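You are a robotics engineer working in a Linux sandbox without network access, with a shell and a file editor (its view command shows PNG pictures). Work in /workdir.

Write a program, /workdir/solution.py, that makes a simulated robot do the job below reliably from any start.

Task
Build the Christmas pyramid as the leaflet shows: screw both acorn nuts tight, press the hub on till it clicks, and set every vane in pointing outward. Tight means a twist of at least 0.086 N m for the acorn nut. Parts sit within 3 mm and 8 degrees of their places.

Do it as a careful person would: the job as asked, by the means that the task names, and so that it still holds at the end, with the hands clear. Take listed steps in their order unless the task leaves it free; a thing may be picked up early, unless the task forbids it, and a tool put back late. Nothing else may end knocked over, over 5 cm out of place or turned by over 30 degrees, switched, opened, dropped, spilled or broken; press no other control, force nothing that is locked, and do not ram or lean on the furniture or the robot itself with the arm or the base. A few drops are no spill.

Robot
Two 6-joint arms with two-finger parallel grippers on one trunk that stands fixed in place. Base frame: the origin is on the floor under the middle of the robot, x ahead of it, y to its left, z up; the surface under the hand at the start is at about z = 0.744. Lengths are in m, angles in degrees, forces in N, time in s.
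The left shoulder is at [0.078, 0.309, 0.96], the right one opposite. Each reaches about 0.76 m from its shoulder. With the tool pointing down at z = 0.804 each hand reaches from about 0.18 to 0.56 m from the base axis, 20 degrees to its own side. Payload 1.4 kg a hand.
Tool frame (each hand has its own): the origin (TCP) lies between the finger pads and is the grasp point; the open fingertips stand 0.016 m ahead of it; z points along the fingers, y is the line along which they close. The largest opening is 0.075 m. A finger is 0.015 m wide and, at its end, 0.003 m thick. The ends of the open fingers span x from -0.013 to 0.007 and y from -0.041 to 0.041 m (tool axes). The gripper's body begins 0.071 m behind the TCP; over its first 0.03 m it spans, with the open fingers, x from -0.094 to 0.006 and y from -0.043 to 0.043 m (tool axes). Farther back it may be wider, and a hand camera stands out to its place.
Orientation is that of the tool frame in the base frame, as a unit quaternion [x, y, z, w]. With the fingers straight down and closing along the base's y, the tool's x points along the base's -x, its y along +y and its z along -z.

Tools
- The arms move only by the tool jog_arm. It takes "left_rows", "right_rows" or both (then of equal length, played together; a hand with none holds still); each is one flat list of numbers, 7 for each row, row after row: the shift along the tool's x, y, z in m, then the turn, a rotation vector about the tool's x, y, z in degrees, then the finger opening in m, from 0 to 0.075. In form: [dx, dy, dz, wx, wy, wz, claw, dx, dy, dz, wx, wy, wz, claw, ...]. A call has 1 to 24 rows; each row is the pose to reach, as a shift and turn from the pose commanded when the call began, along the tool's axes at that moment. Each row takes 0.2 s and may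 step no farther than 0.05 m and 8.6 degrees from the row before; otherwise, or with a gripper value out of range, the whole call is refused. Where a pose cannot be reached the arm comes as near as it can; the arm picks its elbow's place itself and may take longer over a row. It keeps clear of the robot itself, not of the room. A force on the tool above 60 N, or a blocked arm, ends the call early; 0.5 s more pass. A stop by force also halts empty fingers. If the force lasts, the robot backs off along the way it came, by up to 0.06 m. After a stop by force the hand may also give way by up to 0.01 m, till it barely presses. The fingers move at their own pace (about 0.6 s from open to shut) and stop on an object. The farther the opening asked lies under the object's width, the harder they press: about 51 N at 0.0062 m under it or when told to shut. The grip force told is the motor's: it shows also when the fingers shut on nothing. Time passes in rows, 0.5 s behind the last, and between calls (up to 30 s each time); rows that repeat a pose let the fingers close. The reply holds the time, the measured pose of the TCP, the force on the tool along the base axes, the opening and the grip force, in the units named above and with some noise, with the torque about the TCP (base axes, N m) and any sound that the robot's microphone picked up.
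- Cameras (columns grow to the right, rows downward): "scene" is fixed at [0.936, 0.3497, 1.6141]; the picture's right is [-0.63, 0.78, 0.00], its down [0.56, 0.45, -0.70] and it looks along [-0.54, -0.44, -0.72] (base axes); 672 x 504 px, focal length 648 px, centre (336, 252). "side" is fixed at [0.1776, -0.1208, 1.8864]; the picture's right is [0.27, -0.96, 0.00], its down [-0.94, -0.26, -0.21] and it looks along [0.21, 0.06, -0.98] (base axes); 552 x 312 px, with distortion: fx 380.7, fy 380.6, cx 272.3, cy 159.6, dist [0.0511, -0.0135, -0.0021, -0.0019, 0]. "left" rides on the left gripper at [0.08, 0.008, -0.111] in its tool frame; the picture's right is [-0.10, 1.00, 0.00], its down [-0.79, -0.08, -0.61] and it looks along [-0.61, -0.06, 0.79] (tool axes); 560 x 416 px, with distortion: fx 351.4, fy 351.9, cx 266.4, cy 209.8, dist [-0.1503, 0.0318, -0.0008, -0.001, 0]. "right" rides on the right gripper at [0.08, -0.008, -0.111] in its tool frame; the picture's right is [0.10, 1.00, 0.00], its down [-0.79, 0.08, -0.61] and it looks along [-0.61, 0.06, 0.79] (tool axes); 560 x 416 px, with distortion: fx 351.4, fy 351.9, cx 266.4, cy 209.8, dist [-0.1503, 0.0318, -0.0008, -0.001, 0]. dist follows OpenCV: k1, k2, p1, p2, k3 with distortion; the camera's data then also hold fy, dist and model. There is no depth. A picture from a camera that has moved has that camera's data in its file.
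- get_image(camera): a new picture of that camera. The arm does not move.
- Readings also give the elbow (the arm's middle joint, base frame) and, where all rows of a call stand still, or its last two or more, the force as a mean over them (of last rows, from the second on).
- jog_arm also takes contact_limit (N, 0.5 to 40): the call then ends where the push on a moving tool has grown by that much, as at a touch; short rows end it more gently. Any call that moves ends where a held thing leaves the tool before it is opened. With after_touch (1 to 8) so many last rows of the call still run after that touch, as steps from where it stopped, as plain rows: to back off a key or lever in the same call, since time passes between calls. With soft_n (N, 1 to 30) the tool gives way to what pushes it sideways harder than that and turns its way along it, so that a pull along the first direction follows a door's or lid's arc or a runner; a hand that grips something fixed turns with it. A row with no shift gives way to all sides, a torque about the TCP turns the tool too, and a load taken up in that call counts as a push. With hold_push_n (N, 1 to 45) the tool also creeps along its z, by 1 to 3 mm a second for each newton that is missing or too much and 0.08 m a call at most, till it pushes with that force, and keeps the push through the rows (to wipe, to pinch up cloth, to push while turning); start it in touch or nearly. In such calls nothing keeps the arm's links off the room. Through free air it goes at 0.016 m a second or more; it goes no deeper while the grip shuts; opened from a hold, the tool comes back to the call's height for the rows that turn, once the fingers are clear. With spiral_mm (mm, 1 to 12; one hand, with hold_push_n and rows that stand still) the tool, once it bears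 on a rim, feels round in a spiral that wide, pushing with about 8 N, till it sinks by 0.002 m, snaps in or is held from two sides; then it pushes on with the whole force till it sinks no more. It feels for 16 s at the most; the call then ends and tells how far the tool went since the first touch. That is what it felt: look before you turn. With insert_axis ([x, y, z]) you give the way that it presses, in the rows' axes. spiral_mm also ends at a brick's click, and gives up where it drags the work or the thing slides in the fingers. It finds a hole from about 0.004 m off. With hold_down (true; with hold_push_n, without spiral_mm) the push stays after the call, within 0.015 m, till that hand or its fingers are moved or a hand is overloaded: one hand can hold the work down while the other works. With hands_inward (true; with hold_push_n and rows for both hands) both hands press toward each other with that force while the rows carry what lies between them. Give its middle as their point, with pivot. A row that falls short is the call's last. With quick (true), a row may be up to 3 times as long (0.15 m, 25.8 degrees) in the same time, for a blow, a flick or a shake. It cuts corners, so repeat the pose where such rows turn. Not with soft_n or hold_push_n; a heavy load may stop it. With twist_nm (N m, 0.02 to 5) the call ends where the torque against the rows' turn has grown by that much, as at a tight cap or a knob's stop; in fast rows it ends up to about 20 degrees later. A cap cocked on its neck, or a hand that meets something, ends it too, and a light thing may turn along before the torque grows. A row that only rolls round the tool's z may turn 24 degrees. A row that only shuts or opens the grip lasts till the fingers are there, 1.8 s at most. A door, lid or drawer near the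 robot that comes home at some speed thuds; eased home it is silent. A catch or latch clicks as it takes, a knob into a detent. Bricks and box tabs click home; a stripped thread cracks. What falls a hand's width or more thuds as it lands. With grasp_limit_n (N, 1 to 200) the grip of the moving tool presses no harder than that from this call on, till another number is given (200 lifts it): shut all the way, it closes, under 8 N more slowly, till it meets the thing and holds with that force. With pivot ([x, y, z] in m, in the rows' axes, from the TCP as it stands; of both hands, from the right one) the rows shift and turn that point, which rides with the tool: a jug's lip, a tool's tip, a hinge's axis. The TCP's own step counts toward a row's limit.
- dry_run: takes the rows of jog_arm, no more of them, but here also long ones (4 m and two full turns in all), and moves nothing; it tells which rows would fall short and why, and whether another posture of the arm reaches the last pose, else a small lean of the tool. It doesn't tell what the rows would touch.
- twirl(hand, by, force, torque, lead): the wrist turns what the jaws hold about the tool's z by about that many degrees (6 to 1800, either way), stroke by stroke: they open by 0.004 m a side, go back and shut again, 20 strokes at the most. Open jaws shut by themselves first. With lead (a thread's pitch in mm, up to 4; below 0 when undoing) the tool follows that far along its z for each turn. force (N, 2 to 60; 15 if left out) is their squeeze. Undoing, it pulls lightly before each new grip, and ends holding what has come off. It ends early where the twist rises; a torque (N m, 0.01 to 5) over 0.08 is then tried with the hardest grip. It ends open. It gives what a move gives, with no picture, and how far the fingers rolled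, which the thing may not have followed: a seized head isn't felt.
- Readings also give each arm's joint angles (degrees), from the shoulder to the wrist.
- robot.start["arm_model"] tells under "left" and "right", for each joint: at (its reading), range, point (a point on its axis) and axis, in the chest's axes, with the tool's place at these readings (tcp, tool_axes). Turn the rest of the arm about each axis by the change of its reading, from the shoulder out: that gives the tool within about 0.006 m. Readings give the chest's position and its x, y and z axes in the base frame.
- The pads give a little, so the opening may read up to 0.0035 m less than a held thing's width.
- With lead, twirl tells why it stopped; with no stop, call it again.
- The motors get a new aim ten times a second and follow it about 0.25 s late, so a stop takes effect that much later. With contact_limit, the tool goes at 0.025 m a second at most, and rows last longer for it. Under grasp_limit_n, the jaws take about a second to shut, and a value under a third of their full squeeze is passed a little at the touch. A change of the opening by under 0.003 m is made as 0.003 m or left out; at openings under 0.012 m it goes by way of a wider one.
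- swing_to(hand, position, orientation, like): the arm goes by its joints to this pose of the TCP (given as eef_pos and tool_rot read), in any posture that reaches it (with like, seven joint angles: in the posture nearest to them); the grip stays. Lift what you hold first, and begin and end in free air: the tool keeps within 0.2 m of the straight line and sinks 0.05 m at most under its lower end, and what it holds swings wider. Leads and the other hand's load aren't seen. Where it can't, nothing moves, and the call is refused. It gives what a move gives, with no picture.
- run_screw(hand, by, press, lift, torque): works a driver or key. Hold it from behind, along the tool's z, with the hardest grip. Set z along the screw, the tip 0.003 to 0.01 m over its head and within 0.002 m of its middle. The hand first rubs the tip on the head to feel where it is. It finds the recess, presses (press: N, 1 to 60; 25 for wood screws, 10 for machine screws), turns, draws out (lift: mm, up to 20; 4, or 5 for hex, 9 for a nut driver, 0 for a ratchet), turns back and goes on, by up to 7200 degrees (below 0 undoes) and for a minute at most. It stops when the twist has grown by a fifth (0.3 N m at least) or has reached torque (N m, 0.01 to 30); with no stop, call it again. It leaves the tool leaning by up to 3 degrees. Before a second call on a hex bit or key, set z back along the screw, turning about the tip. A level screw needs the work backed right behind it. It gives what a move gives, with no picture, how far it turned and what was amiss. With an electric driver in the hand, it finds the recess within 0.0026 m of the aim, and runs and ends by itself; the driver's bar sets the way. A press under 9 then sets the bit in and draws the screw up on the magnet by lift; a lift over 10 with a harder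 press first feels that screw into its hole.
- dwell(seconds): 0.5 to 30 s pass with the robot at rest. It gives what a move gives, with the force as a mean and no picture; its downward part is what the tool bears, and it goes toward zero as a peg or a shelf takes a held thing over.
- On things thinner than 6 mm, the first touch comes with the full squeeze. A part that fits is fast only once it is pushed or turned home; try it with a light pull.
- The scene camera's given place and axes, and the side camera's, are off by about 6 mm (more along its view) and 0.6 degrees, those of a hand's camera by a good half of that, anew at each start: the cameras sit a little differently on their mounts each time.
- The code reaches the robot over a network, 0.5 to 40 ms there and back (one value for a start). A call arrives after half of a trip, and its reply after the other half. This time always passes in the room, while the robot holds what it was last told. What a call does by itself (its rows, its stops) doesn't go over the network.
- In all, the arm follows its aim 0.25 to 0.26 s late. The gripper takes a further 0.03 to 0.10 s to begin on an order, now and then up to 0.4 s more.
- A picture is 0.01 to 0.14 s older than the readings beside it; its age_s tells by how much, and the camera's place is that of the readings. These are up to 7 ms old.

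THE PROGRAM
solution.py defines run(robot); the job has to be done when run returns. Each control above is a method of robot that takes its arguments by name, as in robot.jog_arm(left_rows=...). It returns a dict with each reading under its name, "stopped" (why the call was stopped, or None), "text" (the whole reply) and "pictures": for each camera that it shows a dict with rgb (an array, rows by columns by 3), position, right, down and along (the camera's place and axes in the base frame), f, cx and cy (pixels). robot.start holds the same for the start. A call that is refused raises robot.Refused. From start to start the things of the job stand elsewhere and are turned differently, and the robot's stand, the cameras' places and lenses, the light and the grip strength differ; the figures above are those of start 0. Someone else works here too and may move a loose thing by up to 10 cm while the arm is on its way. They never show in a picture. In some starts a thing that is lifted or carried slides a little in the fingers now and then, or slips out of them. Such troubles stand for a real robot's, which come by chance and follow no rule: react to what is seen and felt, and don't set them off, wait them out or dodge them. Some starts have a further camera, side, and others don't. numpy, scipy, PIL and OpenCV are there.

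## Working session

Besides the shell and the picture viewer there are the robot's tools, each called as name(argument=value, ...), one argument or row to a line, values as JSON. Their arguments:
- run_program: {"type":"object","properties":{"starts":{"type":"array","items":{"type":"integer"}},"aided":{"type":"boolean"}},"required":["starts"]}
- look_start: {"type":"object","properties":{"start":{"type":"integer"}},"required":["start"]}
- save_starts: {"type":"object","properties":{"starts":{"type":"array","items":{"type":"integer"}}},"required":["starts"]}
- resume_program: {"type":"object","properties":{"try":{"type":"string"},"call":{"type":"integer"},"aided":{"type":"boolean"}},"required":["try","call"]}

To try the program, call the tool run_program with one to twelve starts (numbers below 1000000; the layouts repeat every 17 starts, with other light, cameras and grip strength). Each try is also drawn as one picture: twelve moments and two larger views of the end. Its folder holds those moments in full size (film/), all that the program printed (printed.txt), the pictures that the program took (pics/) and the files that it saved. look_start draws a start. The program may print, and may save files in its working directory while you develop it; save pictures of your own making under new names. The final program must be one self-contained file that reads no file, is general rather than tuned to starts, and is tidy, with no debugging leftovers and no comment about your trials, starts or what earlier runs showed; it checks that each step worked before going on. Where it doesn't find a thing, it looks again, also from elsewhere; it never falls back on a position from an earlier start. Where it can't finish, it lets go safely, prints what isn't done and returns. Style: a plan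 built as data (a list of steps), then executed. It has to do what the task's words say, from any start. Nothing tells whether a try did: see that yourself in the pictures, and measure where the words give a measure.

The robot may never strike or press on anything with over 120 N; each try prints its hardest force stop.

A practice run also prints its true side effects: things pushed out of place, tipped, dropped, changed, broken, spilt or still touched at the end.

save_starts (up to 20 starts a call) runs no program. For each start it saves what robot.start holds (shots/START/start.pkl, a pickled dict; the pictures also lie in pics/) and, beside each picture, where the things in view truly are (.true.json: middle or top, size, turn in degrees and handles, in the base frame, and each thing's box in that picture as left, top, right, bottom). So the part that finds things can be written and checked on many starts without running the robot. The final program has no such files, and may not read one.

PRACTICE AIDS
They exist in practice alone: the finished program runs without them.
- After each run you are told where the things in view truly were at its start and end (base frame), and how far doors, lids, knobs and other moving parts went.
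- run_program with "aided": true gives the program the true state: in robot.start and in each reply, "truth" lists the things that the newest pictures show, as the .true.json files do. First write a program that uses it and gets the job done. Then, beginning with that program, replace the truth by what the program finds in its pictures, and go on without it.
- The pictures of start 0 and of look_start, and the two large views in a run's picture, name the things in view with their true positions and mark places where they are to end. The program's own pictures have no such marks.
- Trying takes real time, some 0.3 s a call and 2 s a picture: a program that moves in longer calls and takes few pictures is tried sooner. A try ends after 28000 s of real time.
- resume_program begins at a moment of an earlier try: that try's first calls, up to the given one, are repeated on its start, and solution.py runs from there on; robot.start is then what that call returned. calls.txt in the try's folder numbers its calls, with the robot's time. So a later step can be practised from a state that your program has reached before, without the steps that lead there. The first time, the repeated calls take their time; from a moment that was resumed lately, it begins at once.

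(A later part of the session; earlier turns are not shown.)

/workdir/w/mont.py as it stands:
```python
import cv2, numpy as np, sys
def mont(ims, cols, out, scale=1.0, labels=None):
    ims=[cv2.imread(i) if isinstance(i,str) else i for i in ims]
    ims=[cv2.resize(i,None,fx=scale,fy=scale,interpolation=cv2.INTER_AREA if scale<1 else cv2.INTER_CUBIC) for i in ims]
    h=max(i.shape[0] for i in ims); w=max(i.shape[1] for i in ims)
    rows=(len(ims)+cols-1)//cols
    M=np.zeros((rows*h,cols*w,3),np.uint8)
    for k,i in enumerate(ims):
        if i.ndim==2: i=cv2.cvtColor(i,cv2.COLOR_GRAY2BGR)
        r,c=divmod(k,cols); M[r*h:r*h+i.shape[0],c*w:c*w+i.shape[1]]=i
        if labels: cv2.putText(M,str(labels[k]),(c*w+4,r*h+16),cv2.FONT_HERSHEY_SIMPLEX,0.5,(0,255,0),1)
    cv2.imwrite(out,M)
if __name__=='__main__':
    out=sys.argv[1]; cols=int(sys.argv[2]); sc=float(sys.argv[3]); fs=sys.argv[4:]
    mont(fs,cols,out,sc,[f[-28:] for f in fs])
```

run_program(
  starts=[5],
  aided=true,
)

```text
start 5: the program ran to its end; ended at 89 s after 92 calls; force stops 0; side effects: none; picture: runs/005_start5/film.png
truly, at the start (base frame, m): carousel with spindle middle [0.452, 0.184, 0.825], turned -60.0 degrees; turned angel middle [0.424, 0.4, 0.759], turned 21.0 degrees; turned spruce middle [0.412, 0.326, 0.771], turned 71.0 degrees; turned pillar middle [0.472, 0.284, 0.82], turned -90.0 degrees; turned pillar middle [0.471, 0.344, 0.82], turned -90.0 degrees; cross beam middle [0.224, -0.016, 0.76], turned -90.0 degrees; pyramid vane middle [0.435, -0.196, 0.772], turned 0.0 degrees; pyramid vane middle [0.435, -0.276, 0.772], turned 0.0 degrees; pyramid vane middle [0.435, -0.356, 0.772], turned 0.0 degrees; pyramid vane middle [0.285, -0.196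, 0.772], turned 0.0 degrees; pyramid vane middle [0.285, -0.276, 0.772], turned 0.0 degrees; pyramid vane middle [0.285, -0.356, 0.772], turned 0.0 degrees; wax tea light middle [0.247, 0.134, 0.755], turned -90.0 degrees; wax tea light middle [0.174, 0.215, 0.743], turned 168.0 degrees; wax tea light middle [0.247, 0.274, 0.755], turned -90.0 degrees; wax tea light middle [0.264, 0.347, 0.755], turned -18.0 degrees
truly, at the end (base frame, m): carousel with spindle middle [0.461, 0.183, 0.825], turned -61.0 degrees; turned angel middle [0.424, 0.4, 0.759], turned 21.0 degrees; turned spruce middle [0.412, 0.326, 0.771], turned 71.0 degrees; turned pillar middle [0.472, 0.284, 0.82], turned -90.0 degrees; turned pillar middle [0.471, 0.344, 0.82], turned -90.0 degrees; cross beam middle [0.227, -0.015, 0.76], turned -93.0 degrees; pyramid vane middle [0.435, -0.196, 0.772], turned 0.0 degrees; pyramid vane middle [0.435, -0.276, 0.772], turned 0.0 degrees; pyramid vane middle [0.435, -0.356, 0.772], turned 0.0 degrees; pyramid vane middle [0.285, -0.196, 0.772], turned 0.0 degrees; pyramid vane middle [0.285, -0.276, 0.772], turned 0.0 degrees; pyramid vane middle [0.285, -0.356, 0.772], turned 0.0 degrees; wax tea light middle [0.247, 0.134, 0.755], turned -90.0 degrees; wax tea light middle [0.174, 0.215, 0.743], turned 168.0 degrees; wax tea light middle [0.247, 0.274, 0.755], turned -90.0 degrees; wax tea light middle [0.264, 0.347, 0.755], turned -18.0 degrees
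9]  F [0.1, -0.5, -0.1] w 0.0749 0.1 
 left t 55.4 p [301.4  83.9 937.6] err [-0.73  2.08  2.75] [-0.11  0.04  0.13]  F [0.8, -0.8, 0.1] w 0.0749 0.1 
 left t 56.6 p [321.2  61.7 897.7] err [-0.67  3.33  2.35] [ 0.09  0.21 -0.12]  F [-1.8, 3.0, 0.0] w 0.0749 0.1 
 left t 57.8 p [345.9  34.1 851.4] err [0.35 3.86 3.45] [ 0.04  0.11 -0.12]  F [-1.8, 2.1, 0.4] w 0.0749 0.1 
 left t 59.9 p [399.2  61.8 866.6] err [-2.04 -0.71 -5.05] [ 0.5   0.47 -0.01]  F [1.6, -0.1, -0.9] w 0.0749 0.0 
 left t 63.3 p [303.7 -17.4 868. ] err [-0.55  1.73 -3.65] [ 0.66  0.61 -0.32]  F [1.4, -1.6, 0.4] w 0.0749 0.1 
 left t 65.5 p [299.5  77.7 863.4] err [-0.67 -1.83 -1.46] [0.49 0.31 0.28]  F [-0.2, -0.3, -0.1] w 0.0749 0.1 
 left t 67.2 p [272.1 219.  899.9] err [ 2.1 -1.  -0.1] [-0.11 -0.23 -0.34]  F [1.1, -0.5, 0.0] w 0.0749 0.0 
 left t 68.8 p [311.1 215.2 819.7] err [-1.84  1.39  2.24] [-0.05  0.02  0.58]  F [-1.3, 0.5, 0.5] w 0.0749 0.1 
 left t 70.1 p [326.1 211.4 781.9] err [-0.17  1.   -1.62] [0.1  0.45 0.19]  F [1.1, -1.2, -0.6] w 0.0749 0.1 
 left t 71.5 p [387.5 203.4 811.4] err [-0.88 -1.06  0.99] [ 0.1  -0.11 -0.22]  F [-0.9, -1.4, 0.6] w 0.0749 0.0 
 left t 73.1 p [376.4 210.8 864.6] err [ 0.61 -1.07 -0.67] [0.18 0.3  0.01]  F [1.1, -1.1, 0.2] w 0.0749 0.0 
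 left t 74.6 p [380.9 317.5 867.6] err [-0.44  0.88 -0.64] [ 0.29 -0.16  0.19]  F [1.0, -0.9, -0.4] w 0.0749 0.1 
 left t 75.8 p [426.7 317.4 898.4] err [-3.68  2.11  1.34] [ 0.19 -0.13  0.  ]  F [-1.8, -0.2, -0.5] w 0.0749 0.0 
 left t 77.4 p [364.8 325.9 803.2] err [3.69 0.35 2.35] [ 0.24 -0.04 -0.24]  F [0.4, -0.3, 0.3] w 0.0749 0.1 
 left t 78.7 p [381.1 391.1 786.2] err [-2.12 -0.5  -0.86] [ 0.13  0.32 -0.44]  F [-0.6, -0.5, 0.1] w 0.0749 0.1 
 left t 80.1 p [341.3 341.1 785.8] err [ 3.47  2.54 -0.65] [ 0.19 -0.22  0.08]  F [-0.2, 0.3, -0.4] w 0.0749 0.0 
 left t 81.7 p [239.8 338.1 794.5] err [-2.73  0.58 -1.05] [0.   0.   0.12]  F [-0.6, 0.2, -0.4] w 0.0749 0.0 
 left t 83.6 p [296.8 299.8 978.8] err [-3.2 -0.2 -1.2] [-0.11 -0.34  0.34]  F [-1.0, 0.5, -0.9] w 0.0749 0.0 
 left t 85.0 p [297.3 299.7 978.9] err [-2.7 -0.3 -1.1] [-0.    0.11  0.23]  F [-0.3, -0.2, 0.1] w 0.05 0.1 
 left t 86.3 p [297.3 299.4 978.9] err [-2.7 -0.6 -1.1] [-0.    0.11  0.23]  F [-0.5, 0.3, -0.2] w 0.0299 0.1 
 left t 87.9 p [297.3 299.7 978.9] err [-2.7 -0.3 -1.1] [-0.    0.11  0.23]  F [-0.9, 0.6, -0.4] w 0.0151 0.0 
 left t 89.3 p [297.3 299.4 978.9] err [-2.7 -0.6 -1.1] [-0.    0.11  0.23]  F [-0.8, 0.8, -0.5] w 0.0 41.7
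```

```bash
cd /workdir; head -30 runs/005_start5/printed.txt | cut -c1-200; cat > w/show.py <<'E'
import sys,pickle,cv2,glob
from mont import *
def load(run):
    return pickle.load(open(glob.glob(f'/workdir/runs/{int(run):03d}_*/data.pkl')[0],'rb'))
if __name__=='__main__':
    P=load(sys.argv[1])['pics']; cols=int(sys.argv[2]); sc=float(sys.argv[3]); idx=list(eval(sys.argv[4]))
    mont([P[i]['rgb'][::-1,::-1,::-1] if P[i]['cam'] in('left','right') else P[i]['rgb'][:,:,::-1] for i in idx],cols,sys.argv[5] if len(sys.argv)>5 else '/workdir/w/a.png',sc,[f"{i} {P[i]['cam']} {P[i]['tag']}" for i in idx])
E
python3 w/show.py 5 4 0.9 "range(0,16)"; python3 w/show.py 5 4 0.9 "list(range(16,24))+list(range(32,36))" w/b.png;  python3 w/show.py 5 3 1.2 "list(range(36,42))+[43,44,45]" w/c.png
```

```text
 left t 1.4 p [ 269.9  358.2 1000.7] err [-0.1 -1.8  0.7] [0.   0.23 0.34]  F [0.6, 0.4, 0.4] w 0.0749 0.1 
 right t 3.3 p [ 296.  -113.6  932.2] err [ 0.06  0.66 -2.65] [-0.33  0.24 -0.43]  F [2.0, 0.4, -0.1] w 0.0749 0.1 
 right t 4.5 p [315.3 -95.7 896.6] err [-1.82 -3.59  1.25] [-0.33  0.24  0.04]  F [-0.7, -2.1, -0.3] w 0.0749 0.0 
 right t 5.8 p [350.7 -58.5 835.1] err [-0.3  -1.84  2.95] [-0.15  0.07  0.29]  F [-1.1, -1.4, 0.7] w 0.0749 0.1 
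 right t 8.0 p [334.8 -17.2 828.8] err [-0.21 -1.57 -3.35] [-0.31  0.37  0.49]  F [1.9, 0.2, 0.0] w 0.0749 0.1 
 right t 10.2 p [345.8  35.5 852.6] err [ 0.52 -2.32 -3.25] [-0.33  0.58 -0.01]  F [-1.1, 0.0, -0.3] w 0.0749 0.1 
 right t 13.5 p [326.9 -80.  839.2] err [-0.24 -0.46 -3.09] [-0.53  0.39 -0.18]  F [1.7, 1.5, -0.8] w 0.0749 0.0 
 right t 15.7 p [392.2 -69.2 835. ] err [-0.51  1.59  2.85] [0.49 0.   0.06]  F [-0.2, 0.6, 0.1] w 0.0749 0.1 
 right t 17.9 p [444.4 -56.9 858.2] err [-1.24  1.22  2.35] [ 0.04  0.11 -0.3 ]  F [-2.0, -0.6, 0.9] w 0.0749 0.1 
UNREACHABLE right [ 0.35 -0.07  0.92] 0.026349141272634505 [39.42 49.46 52.76 88.   90.33 -1.23]
 right t 21.3 p [370.3 -42.6 861.1] err [ 9.83  7.51 -0.6 ] [ 2.03 -2.47  0.65]  F [0.7, 1.0, -0.3] w 0.0749 0.0 
 right t 23.2 p [ 295.6 -109.7  830.8] err [ 0.45 -0.3  -0.64] [-0.47  0.34 -0.24]  F [1.2, 1.7, -0.6] w 0.0749 0.1 
 right t 24.6 p [350.6 -57.2 805.6] err [ 0.19 -1.62  1.26] [ 0.22 -0.12  0.19]  F [-0.4, -0.2, 0.0] w 0.0749 0.1 
 right t 26.8 p [208.  -67.1 916.7] err [ 0.43 -2.85 -0.21] [ 0.28 -0.28  0.08]  F [-1.1, -1.4, -0.6] w 0.0749 0.0 
 right t 28.9 p [192.2 -15.1 819.1] err [2.7  0.17 4.03] [0.65 0.06 0.26]  F [-0.2, -0.9, 0.3] w 0.0749 0.1 
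 right t 30.1 p [217.8 -19.  786.2] err [-0.97  0.08 -1.45] [-0.47  0.33  0.12]  F [0.0, 0.5, 0.6] w 0.0749 0.0 
 right t 32.7 p [ 219.9 -233.9  900.4] err [-3.05 -1.31 -2.77] [-0.06  0.81 -0.02]  F [-1.0, 0.5, -0.8] w 0.0749 0.1 
 right t 34.2 p [ 262.4 -196.9  820.9] err [-2.97 -1.56  3.36] [ 0.29 -0.22  0.37]  F [-1.1, -1.3, 0.2] w 0.0749 0.0 
 right t 35.6 p [ 259.2 -199.9  802.9] err [0.26 0.16 0.25] [-0.47  0.32 -0.26]  F [0.8, 0.0, -0.9] w 0.0749 0.0 
 right t 37.8 p [ 262.7 -182.1  802. ] err [-0.65  0.38 -0.65] [-0.25  0.6   0.76]  F [0.0, 0.9, -0.4] w 0.0749 0.0 
 right t 39.7 p [ 275.7 -175.5  801.4] err [-0.24 -0.56 -1.25] [-0.18  0.32  0.54]  F [0.8, 0.0, -0.1] w 0.0749 0.1 
 right t 42.9 p [ 257.9 -201.6  803. ] err [-1.04 -1.54  0.35] [-0.11 -0.12 -0.6 ]  F [-0.8, -0.7, 0.5] w 0.0749 0.0 
 right t 45.1 p [ 270.3 -215.8  802.3] err [ 0.73 -1.05 -0.35] [-0.21  0.15 -0.63]  F [0.5, 0.1, -0.4] w 0.0749 0.1 
 right t 46.9 p [ 284.4 -217.5  801.7] err [ 0.34 -0.44 -0.95] [-0.34  0.31 -0.52]  F [0.3, 0.4, -1.2] w 0.0749 0.0 
 right t 48.6 p [ 297.  -210.1  802.6] err [ 0.35 -0.58 -0.05] [-0.21  0.09 -0.33]  F [0.7, 0.2, 0.5] w 0.0749 0.0 
 right t 52.6 p [ 299.1 -300.8  977.5] err [-0.9 -0.8 -2.5] [-0.23  0.69  0.69]  F [0.1, -0.5, -0.1] w 0.0749 0.1 
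 left t 55.4 p [301.4  83.9 937.6] err [-0.73  2.08  2.75] [-0.11  0.04  0.13]  F [0.8, -0.8, 0.1] w 0.0749 0.1 
 left t 56.6 p [321.2  61.7 897.7] err [-0.67  3.33  2.35] [ 0.09  0.21 -0.12]  F [-1.8, 3.0, 0.0] w 0.0749 0.1 
 left t 57.8 p [345.9  34.1 851.4] err [0.35 3.86 3.45] [ 0.04  0.11 -0.12]  F [-1.8, 2.1, 0.4] w 0.0749 0.1 
 left t 59.9 p [399.2  61.8 866.6] err [-2.04 -0.71 -5.05] [ 0.5   0.47 -0.01]  F [1.6, -0.1, -0.9] w 0.0749 0.0 Traceback (most recent call last):
  File "/workdir/w/show.py", line 7, in <module>
    mont([P[i]['rgb'][::-1,::-1,::-1] if P[i]['cam'] in('left','right') else P[i]['rgb'][:,:,::-1] for i in idx],cols,sys.argv[5] if len(sys.argv)>5 else '/workdir/w/a.png',sc,[f"{i} {P[i]['cam']} {P[i]['tag']}" for i in idx])
                                         ~^^^
IndexError: list index out of range
```

View /workdir/w/a.png

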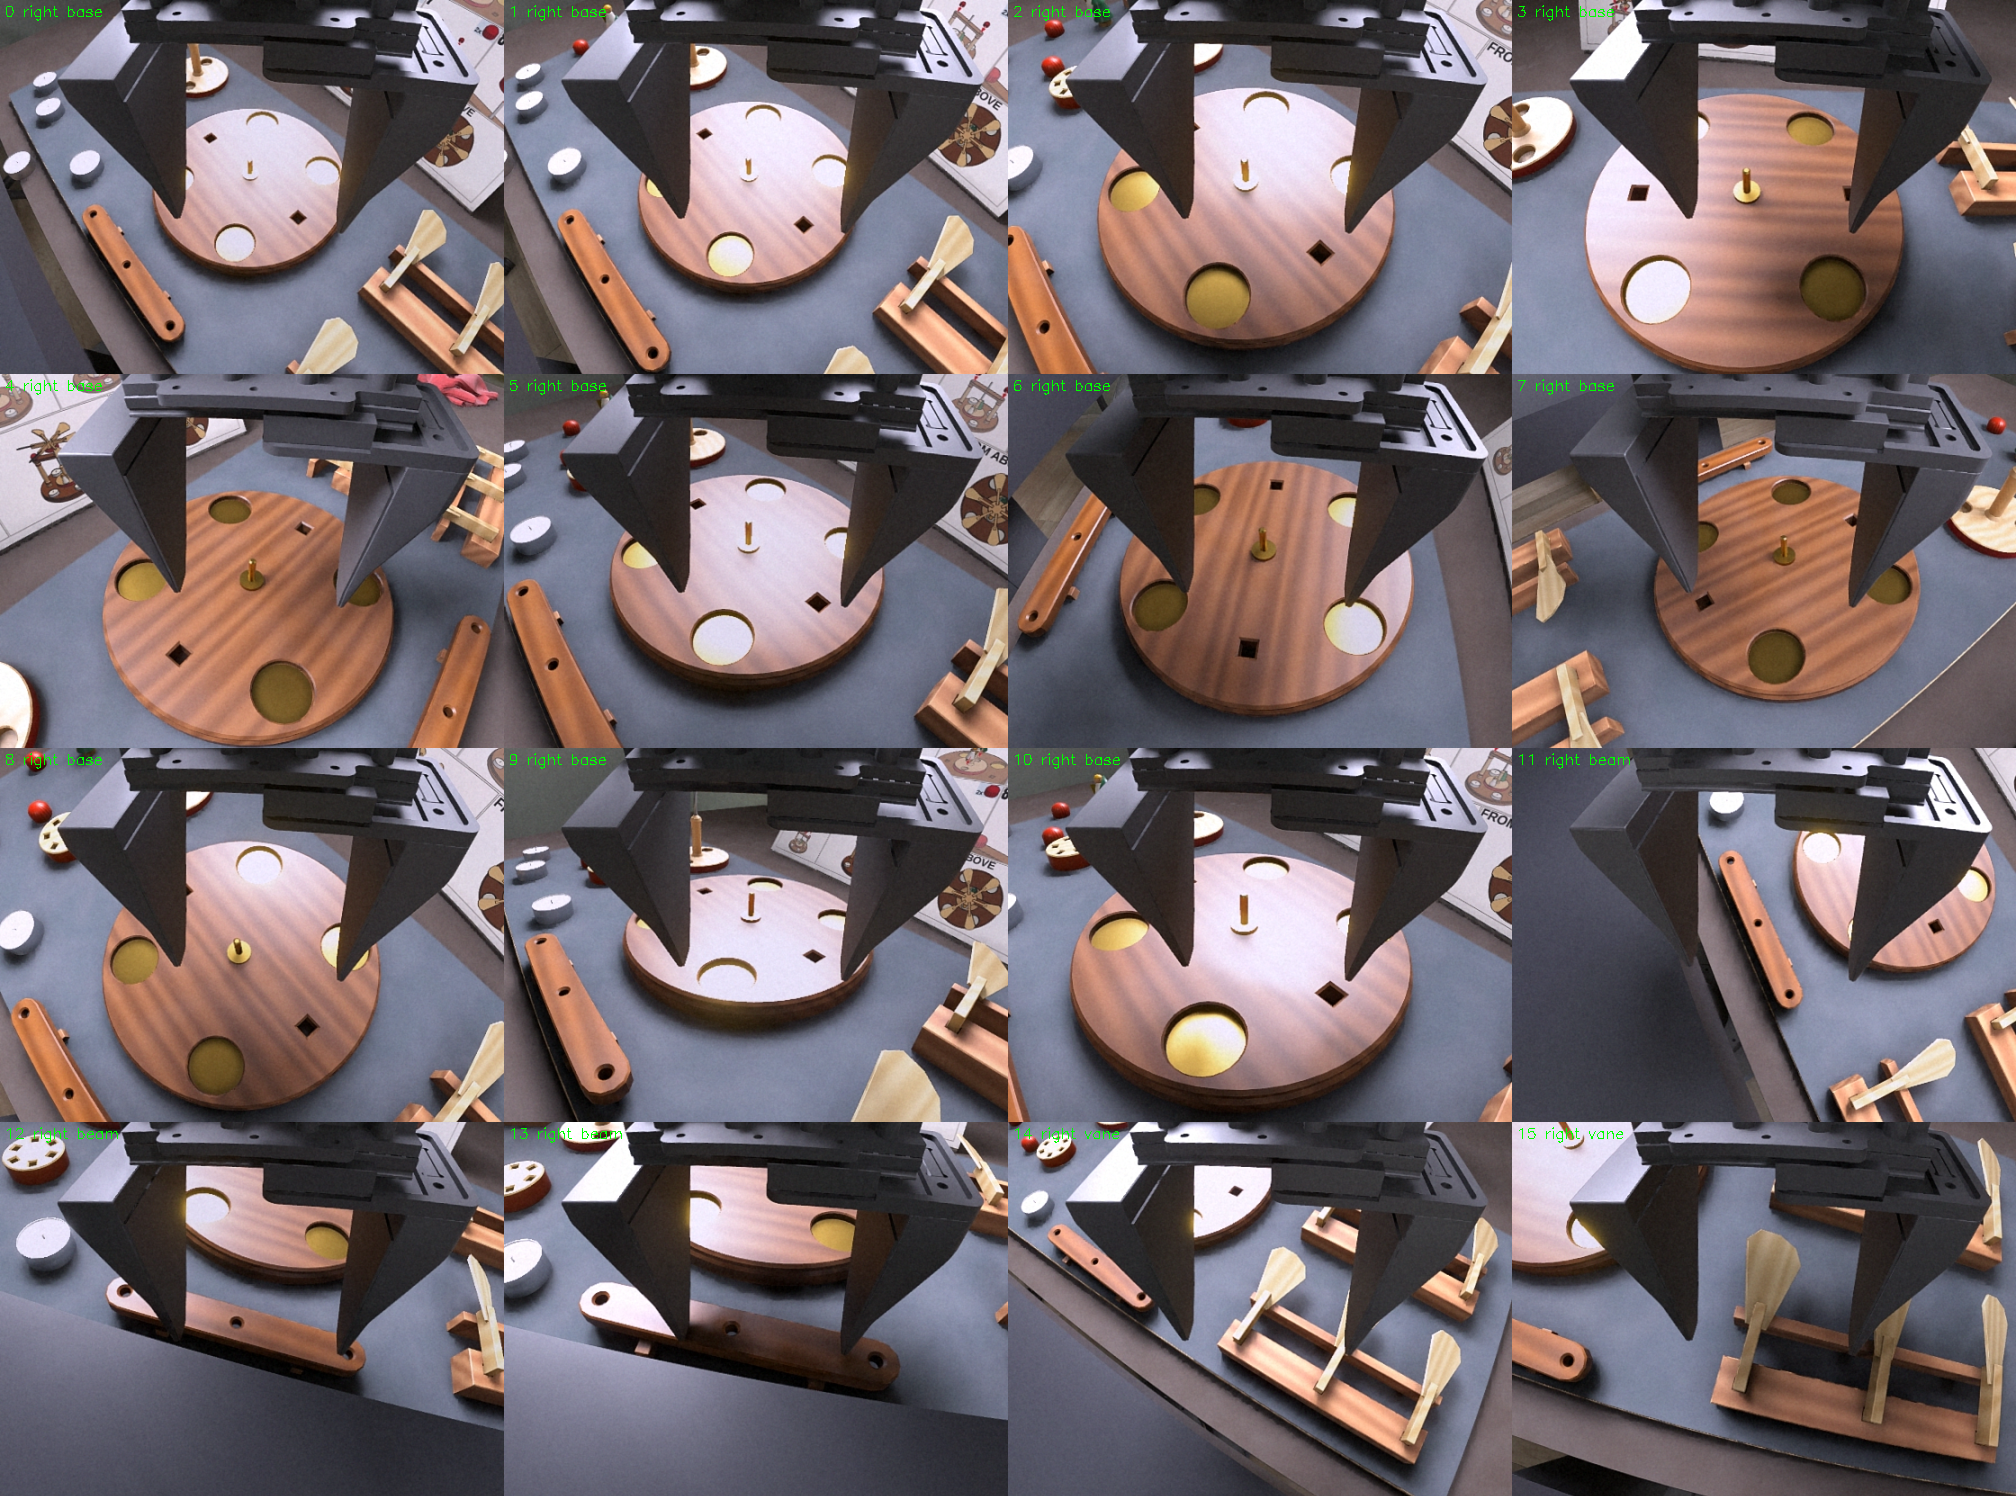

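View /workdir/w/b.png

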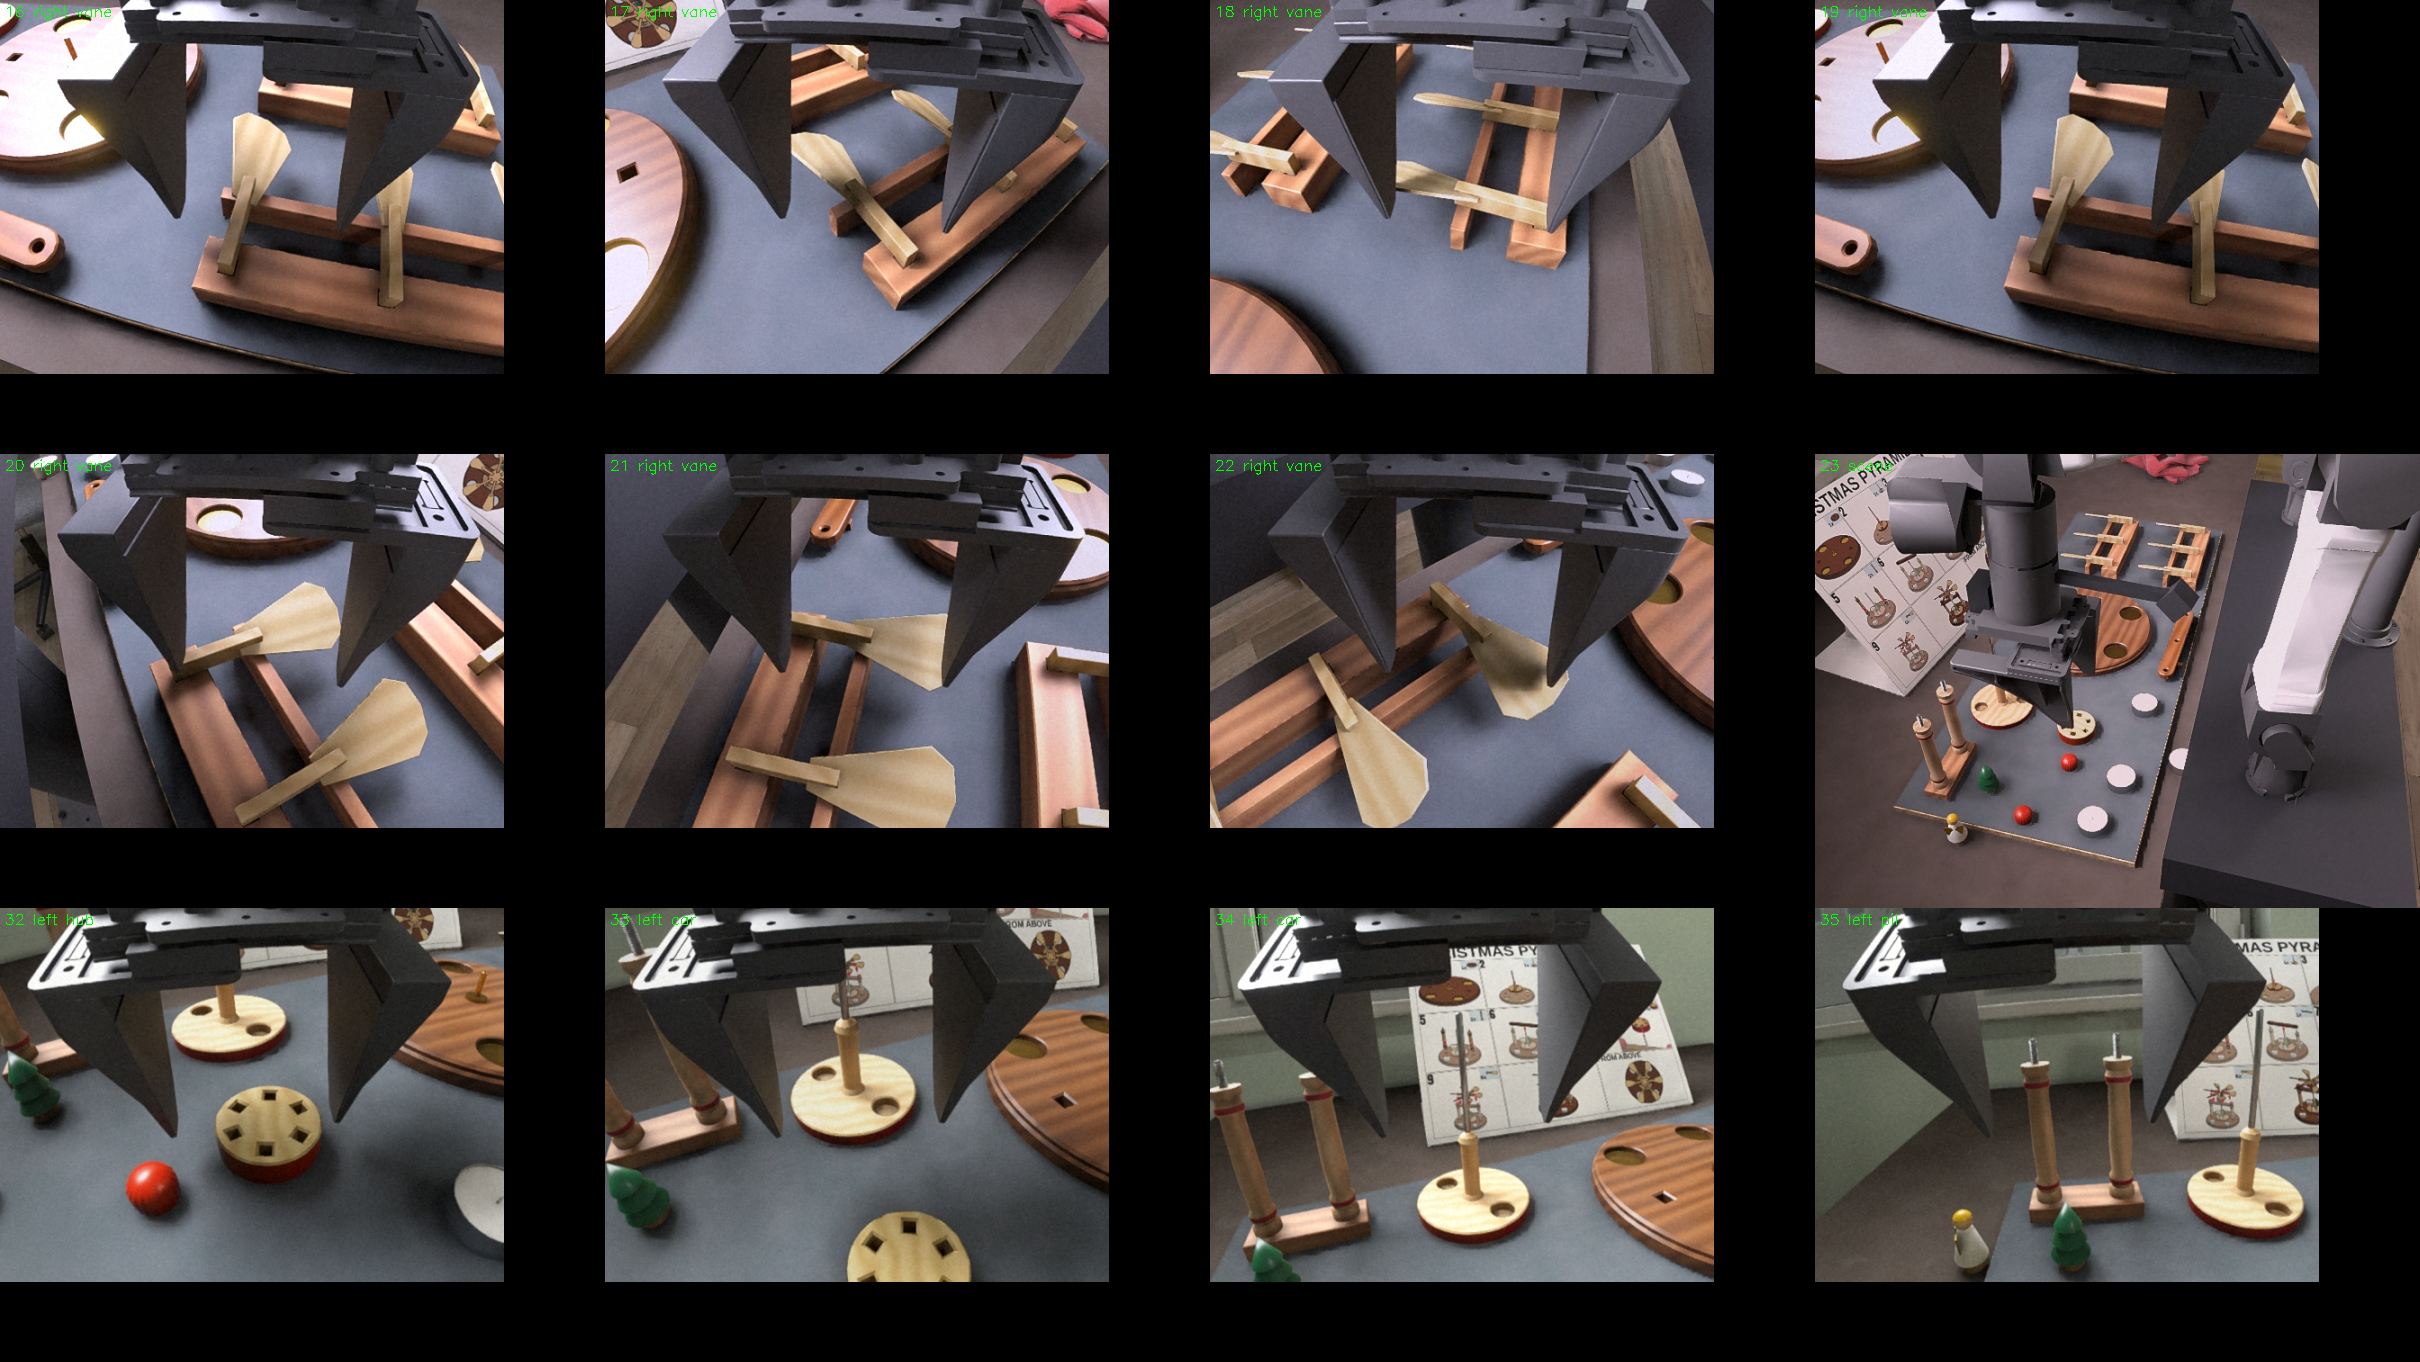

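View /workdir/w/c.png

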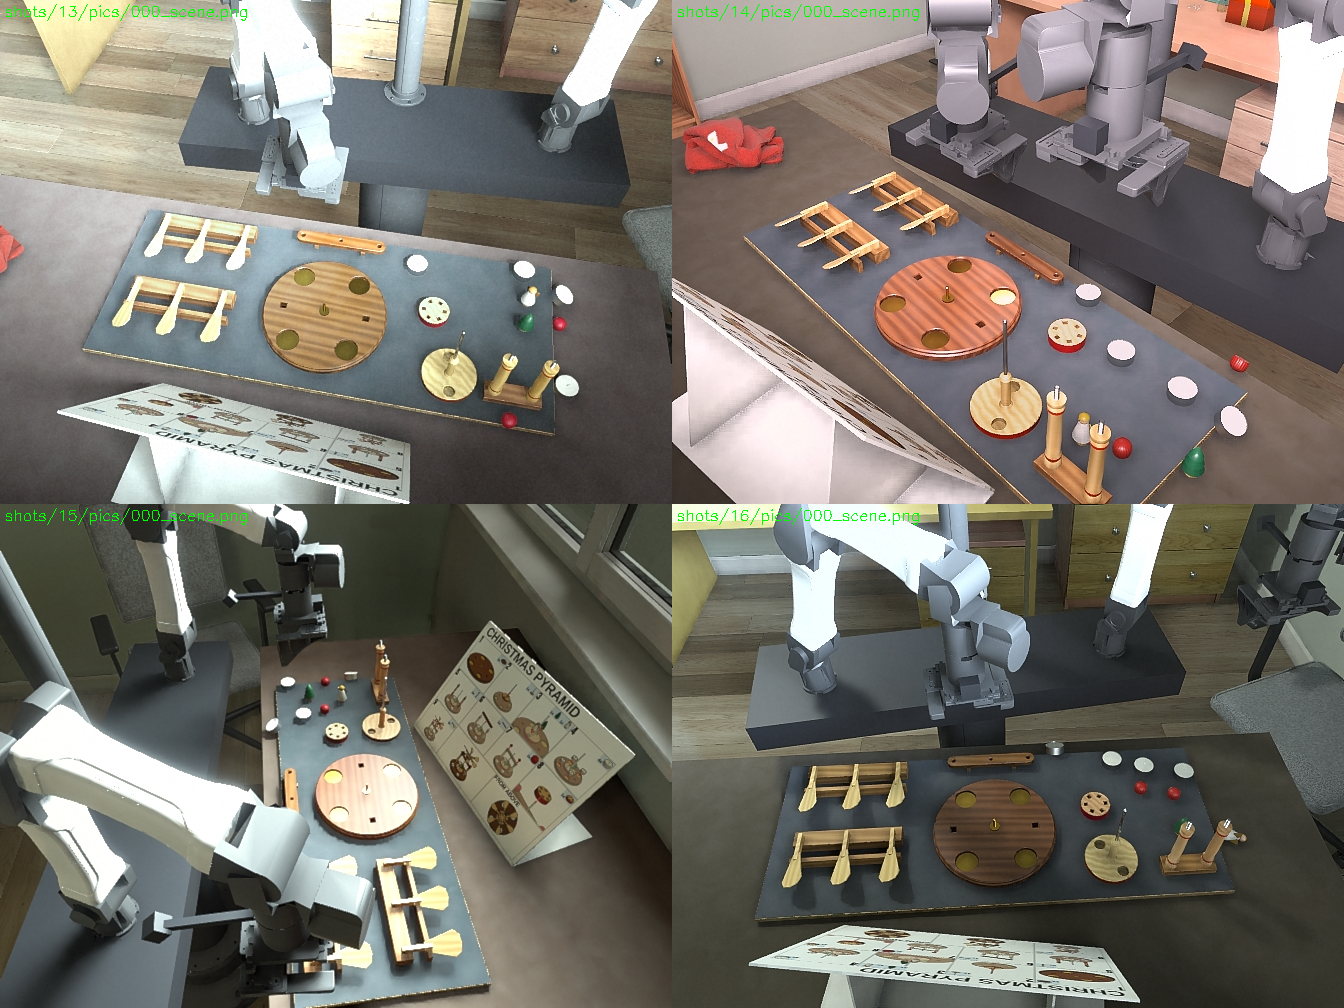

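```bash
cd /workdir; python3 w/show.py 5 3 1.15 "[31]+list(range(36,41))+[42,43,44]" w/c.png
```

```text
(no output)
```

View /workdir/w/c.png

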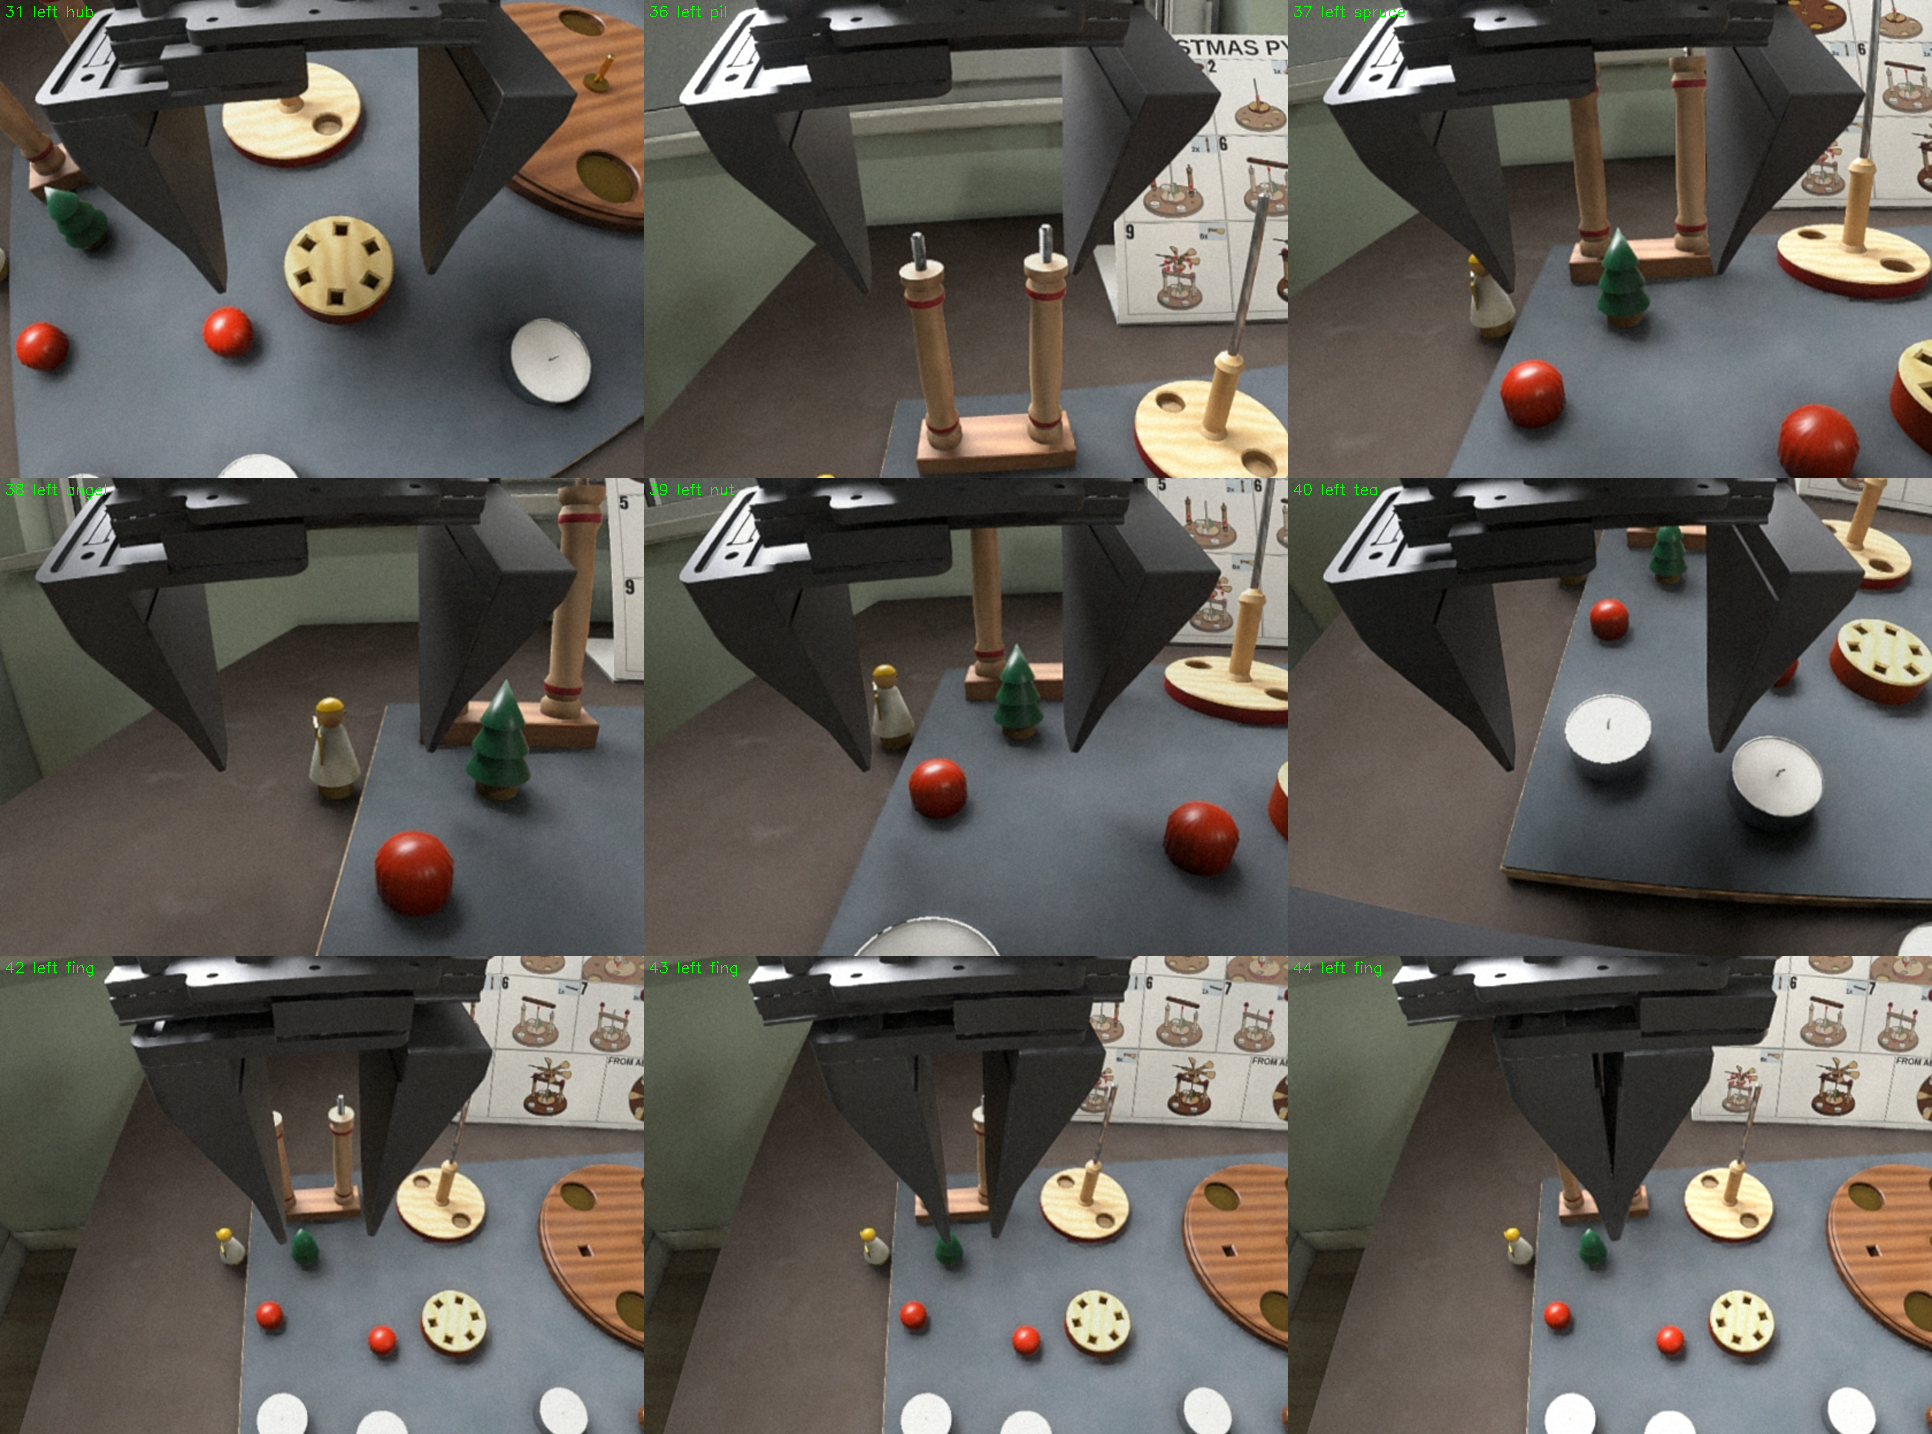

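save_starts(
  starts=[17,18,19,20,21,22,23,24,25,26,27,28,29,30,31,32,33],
)

```text
shots/17: start.pkl, pics/000_scene.true.json, pics/000_right.true.json, pics/000_left.true.json, pics/000_side.true.json
shots/18: start.pkl, pics/000_scene.true.json, pics/000_right.true.json, pics/000_left.true.json, pics/000_side.true.json
shots/19: start.pkl, pics/000_scene.true.json, pics/000_right.true.json, pics/000_left.true.json, pics/000_side.true.json
shots/20: start.pkl, pics/000_scene.true.json, pics/000_right.true.json, pics/000_left.true.json, pics/000_side.true.json
shots/21: start.pkl, pics/000_scene.true.json, pics/000_right.true.json, pics/000_left.true.json, pics/000_side.true.json
shots/22: start.pkl, pics/000_scene.true.json, pics/000_right.true.json, pics/000_left.true.json, pics/000_side.true.json
shots/23: start.pkl, pics/000_scene.true.json, pics/000_right.true.json, pics/000_left.true.json, pics/000_side.true.json
shots/24: start.pkl, pics/000_scene.true.json, pics/000_right.true.json, pics/000_left.true.json, pics/000_side.true.json
shots/25: start.pkl, pics/000_scene.true.json, pics/000_right.true.json, pics/000_left.true.json, pics/000_side.true.json
shots/26: start.pkl, pics/000_scene.true.json, pics/000_right.true.json, pics/000_left.true.json, pics/000_side.true.json
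start 27: the simulator could not run this start; take another
shots/28: start.pkl, pics/000_scene.true.json, pics/000_right.true.json, pics/000_left.true.json, pics/000_side.true.json
shots/29: start.pkl, pics/000_scene.true.json, pics/000_right.true.json, pics/000_left.true.json, pics/000_side.true.json
shots/30: start.pkl, pics/000_scene.true.json, pics/000_right.true.json, pics/000_left.true.json, pics/000_side.true.json
shots/31: start.pkl, pics/000_scene.true.json, pics/000_right.true.json, pics/000_left.true.json, pics/000_side.true.json
shots/32: start.pkl, pics/000_scene.true.json, pics/000_right.true.json, pics/000_left.true.json, pics/000_side.true.json
shots/33: start.pkl, pics/000_scene.true.json, pics/000_right.true.json, pics/000_left.true.json, pics/000_side.true.json
```

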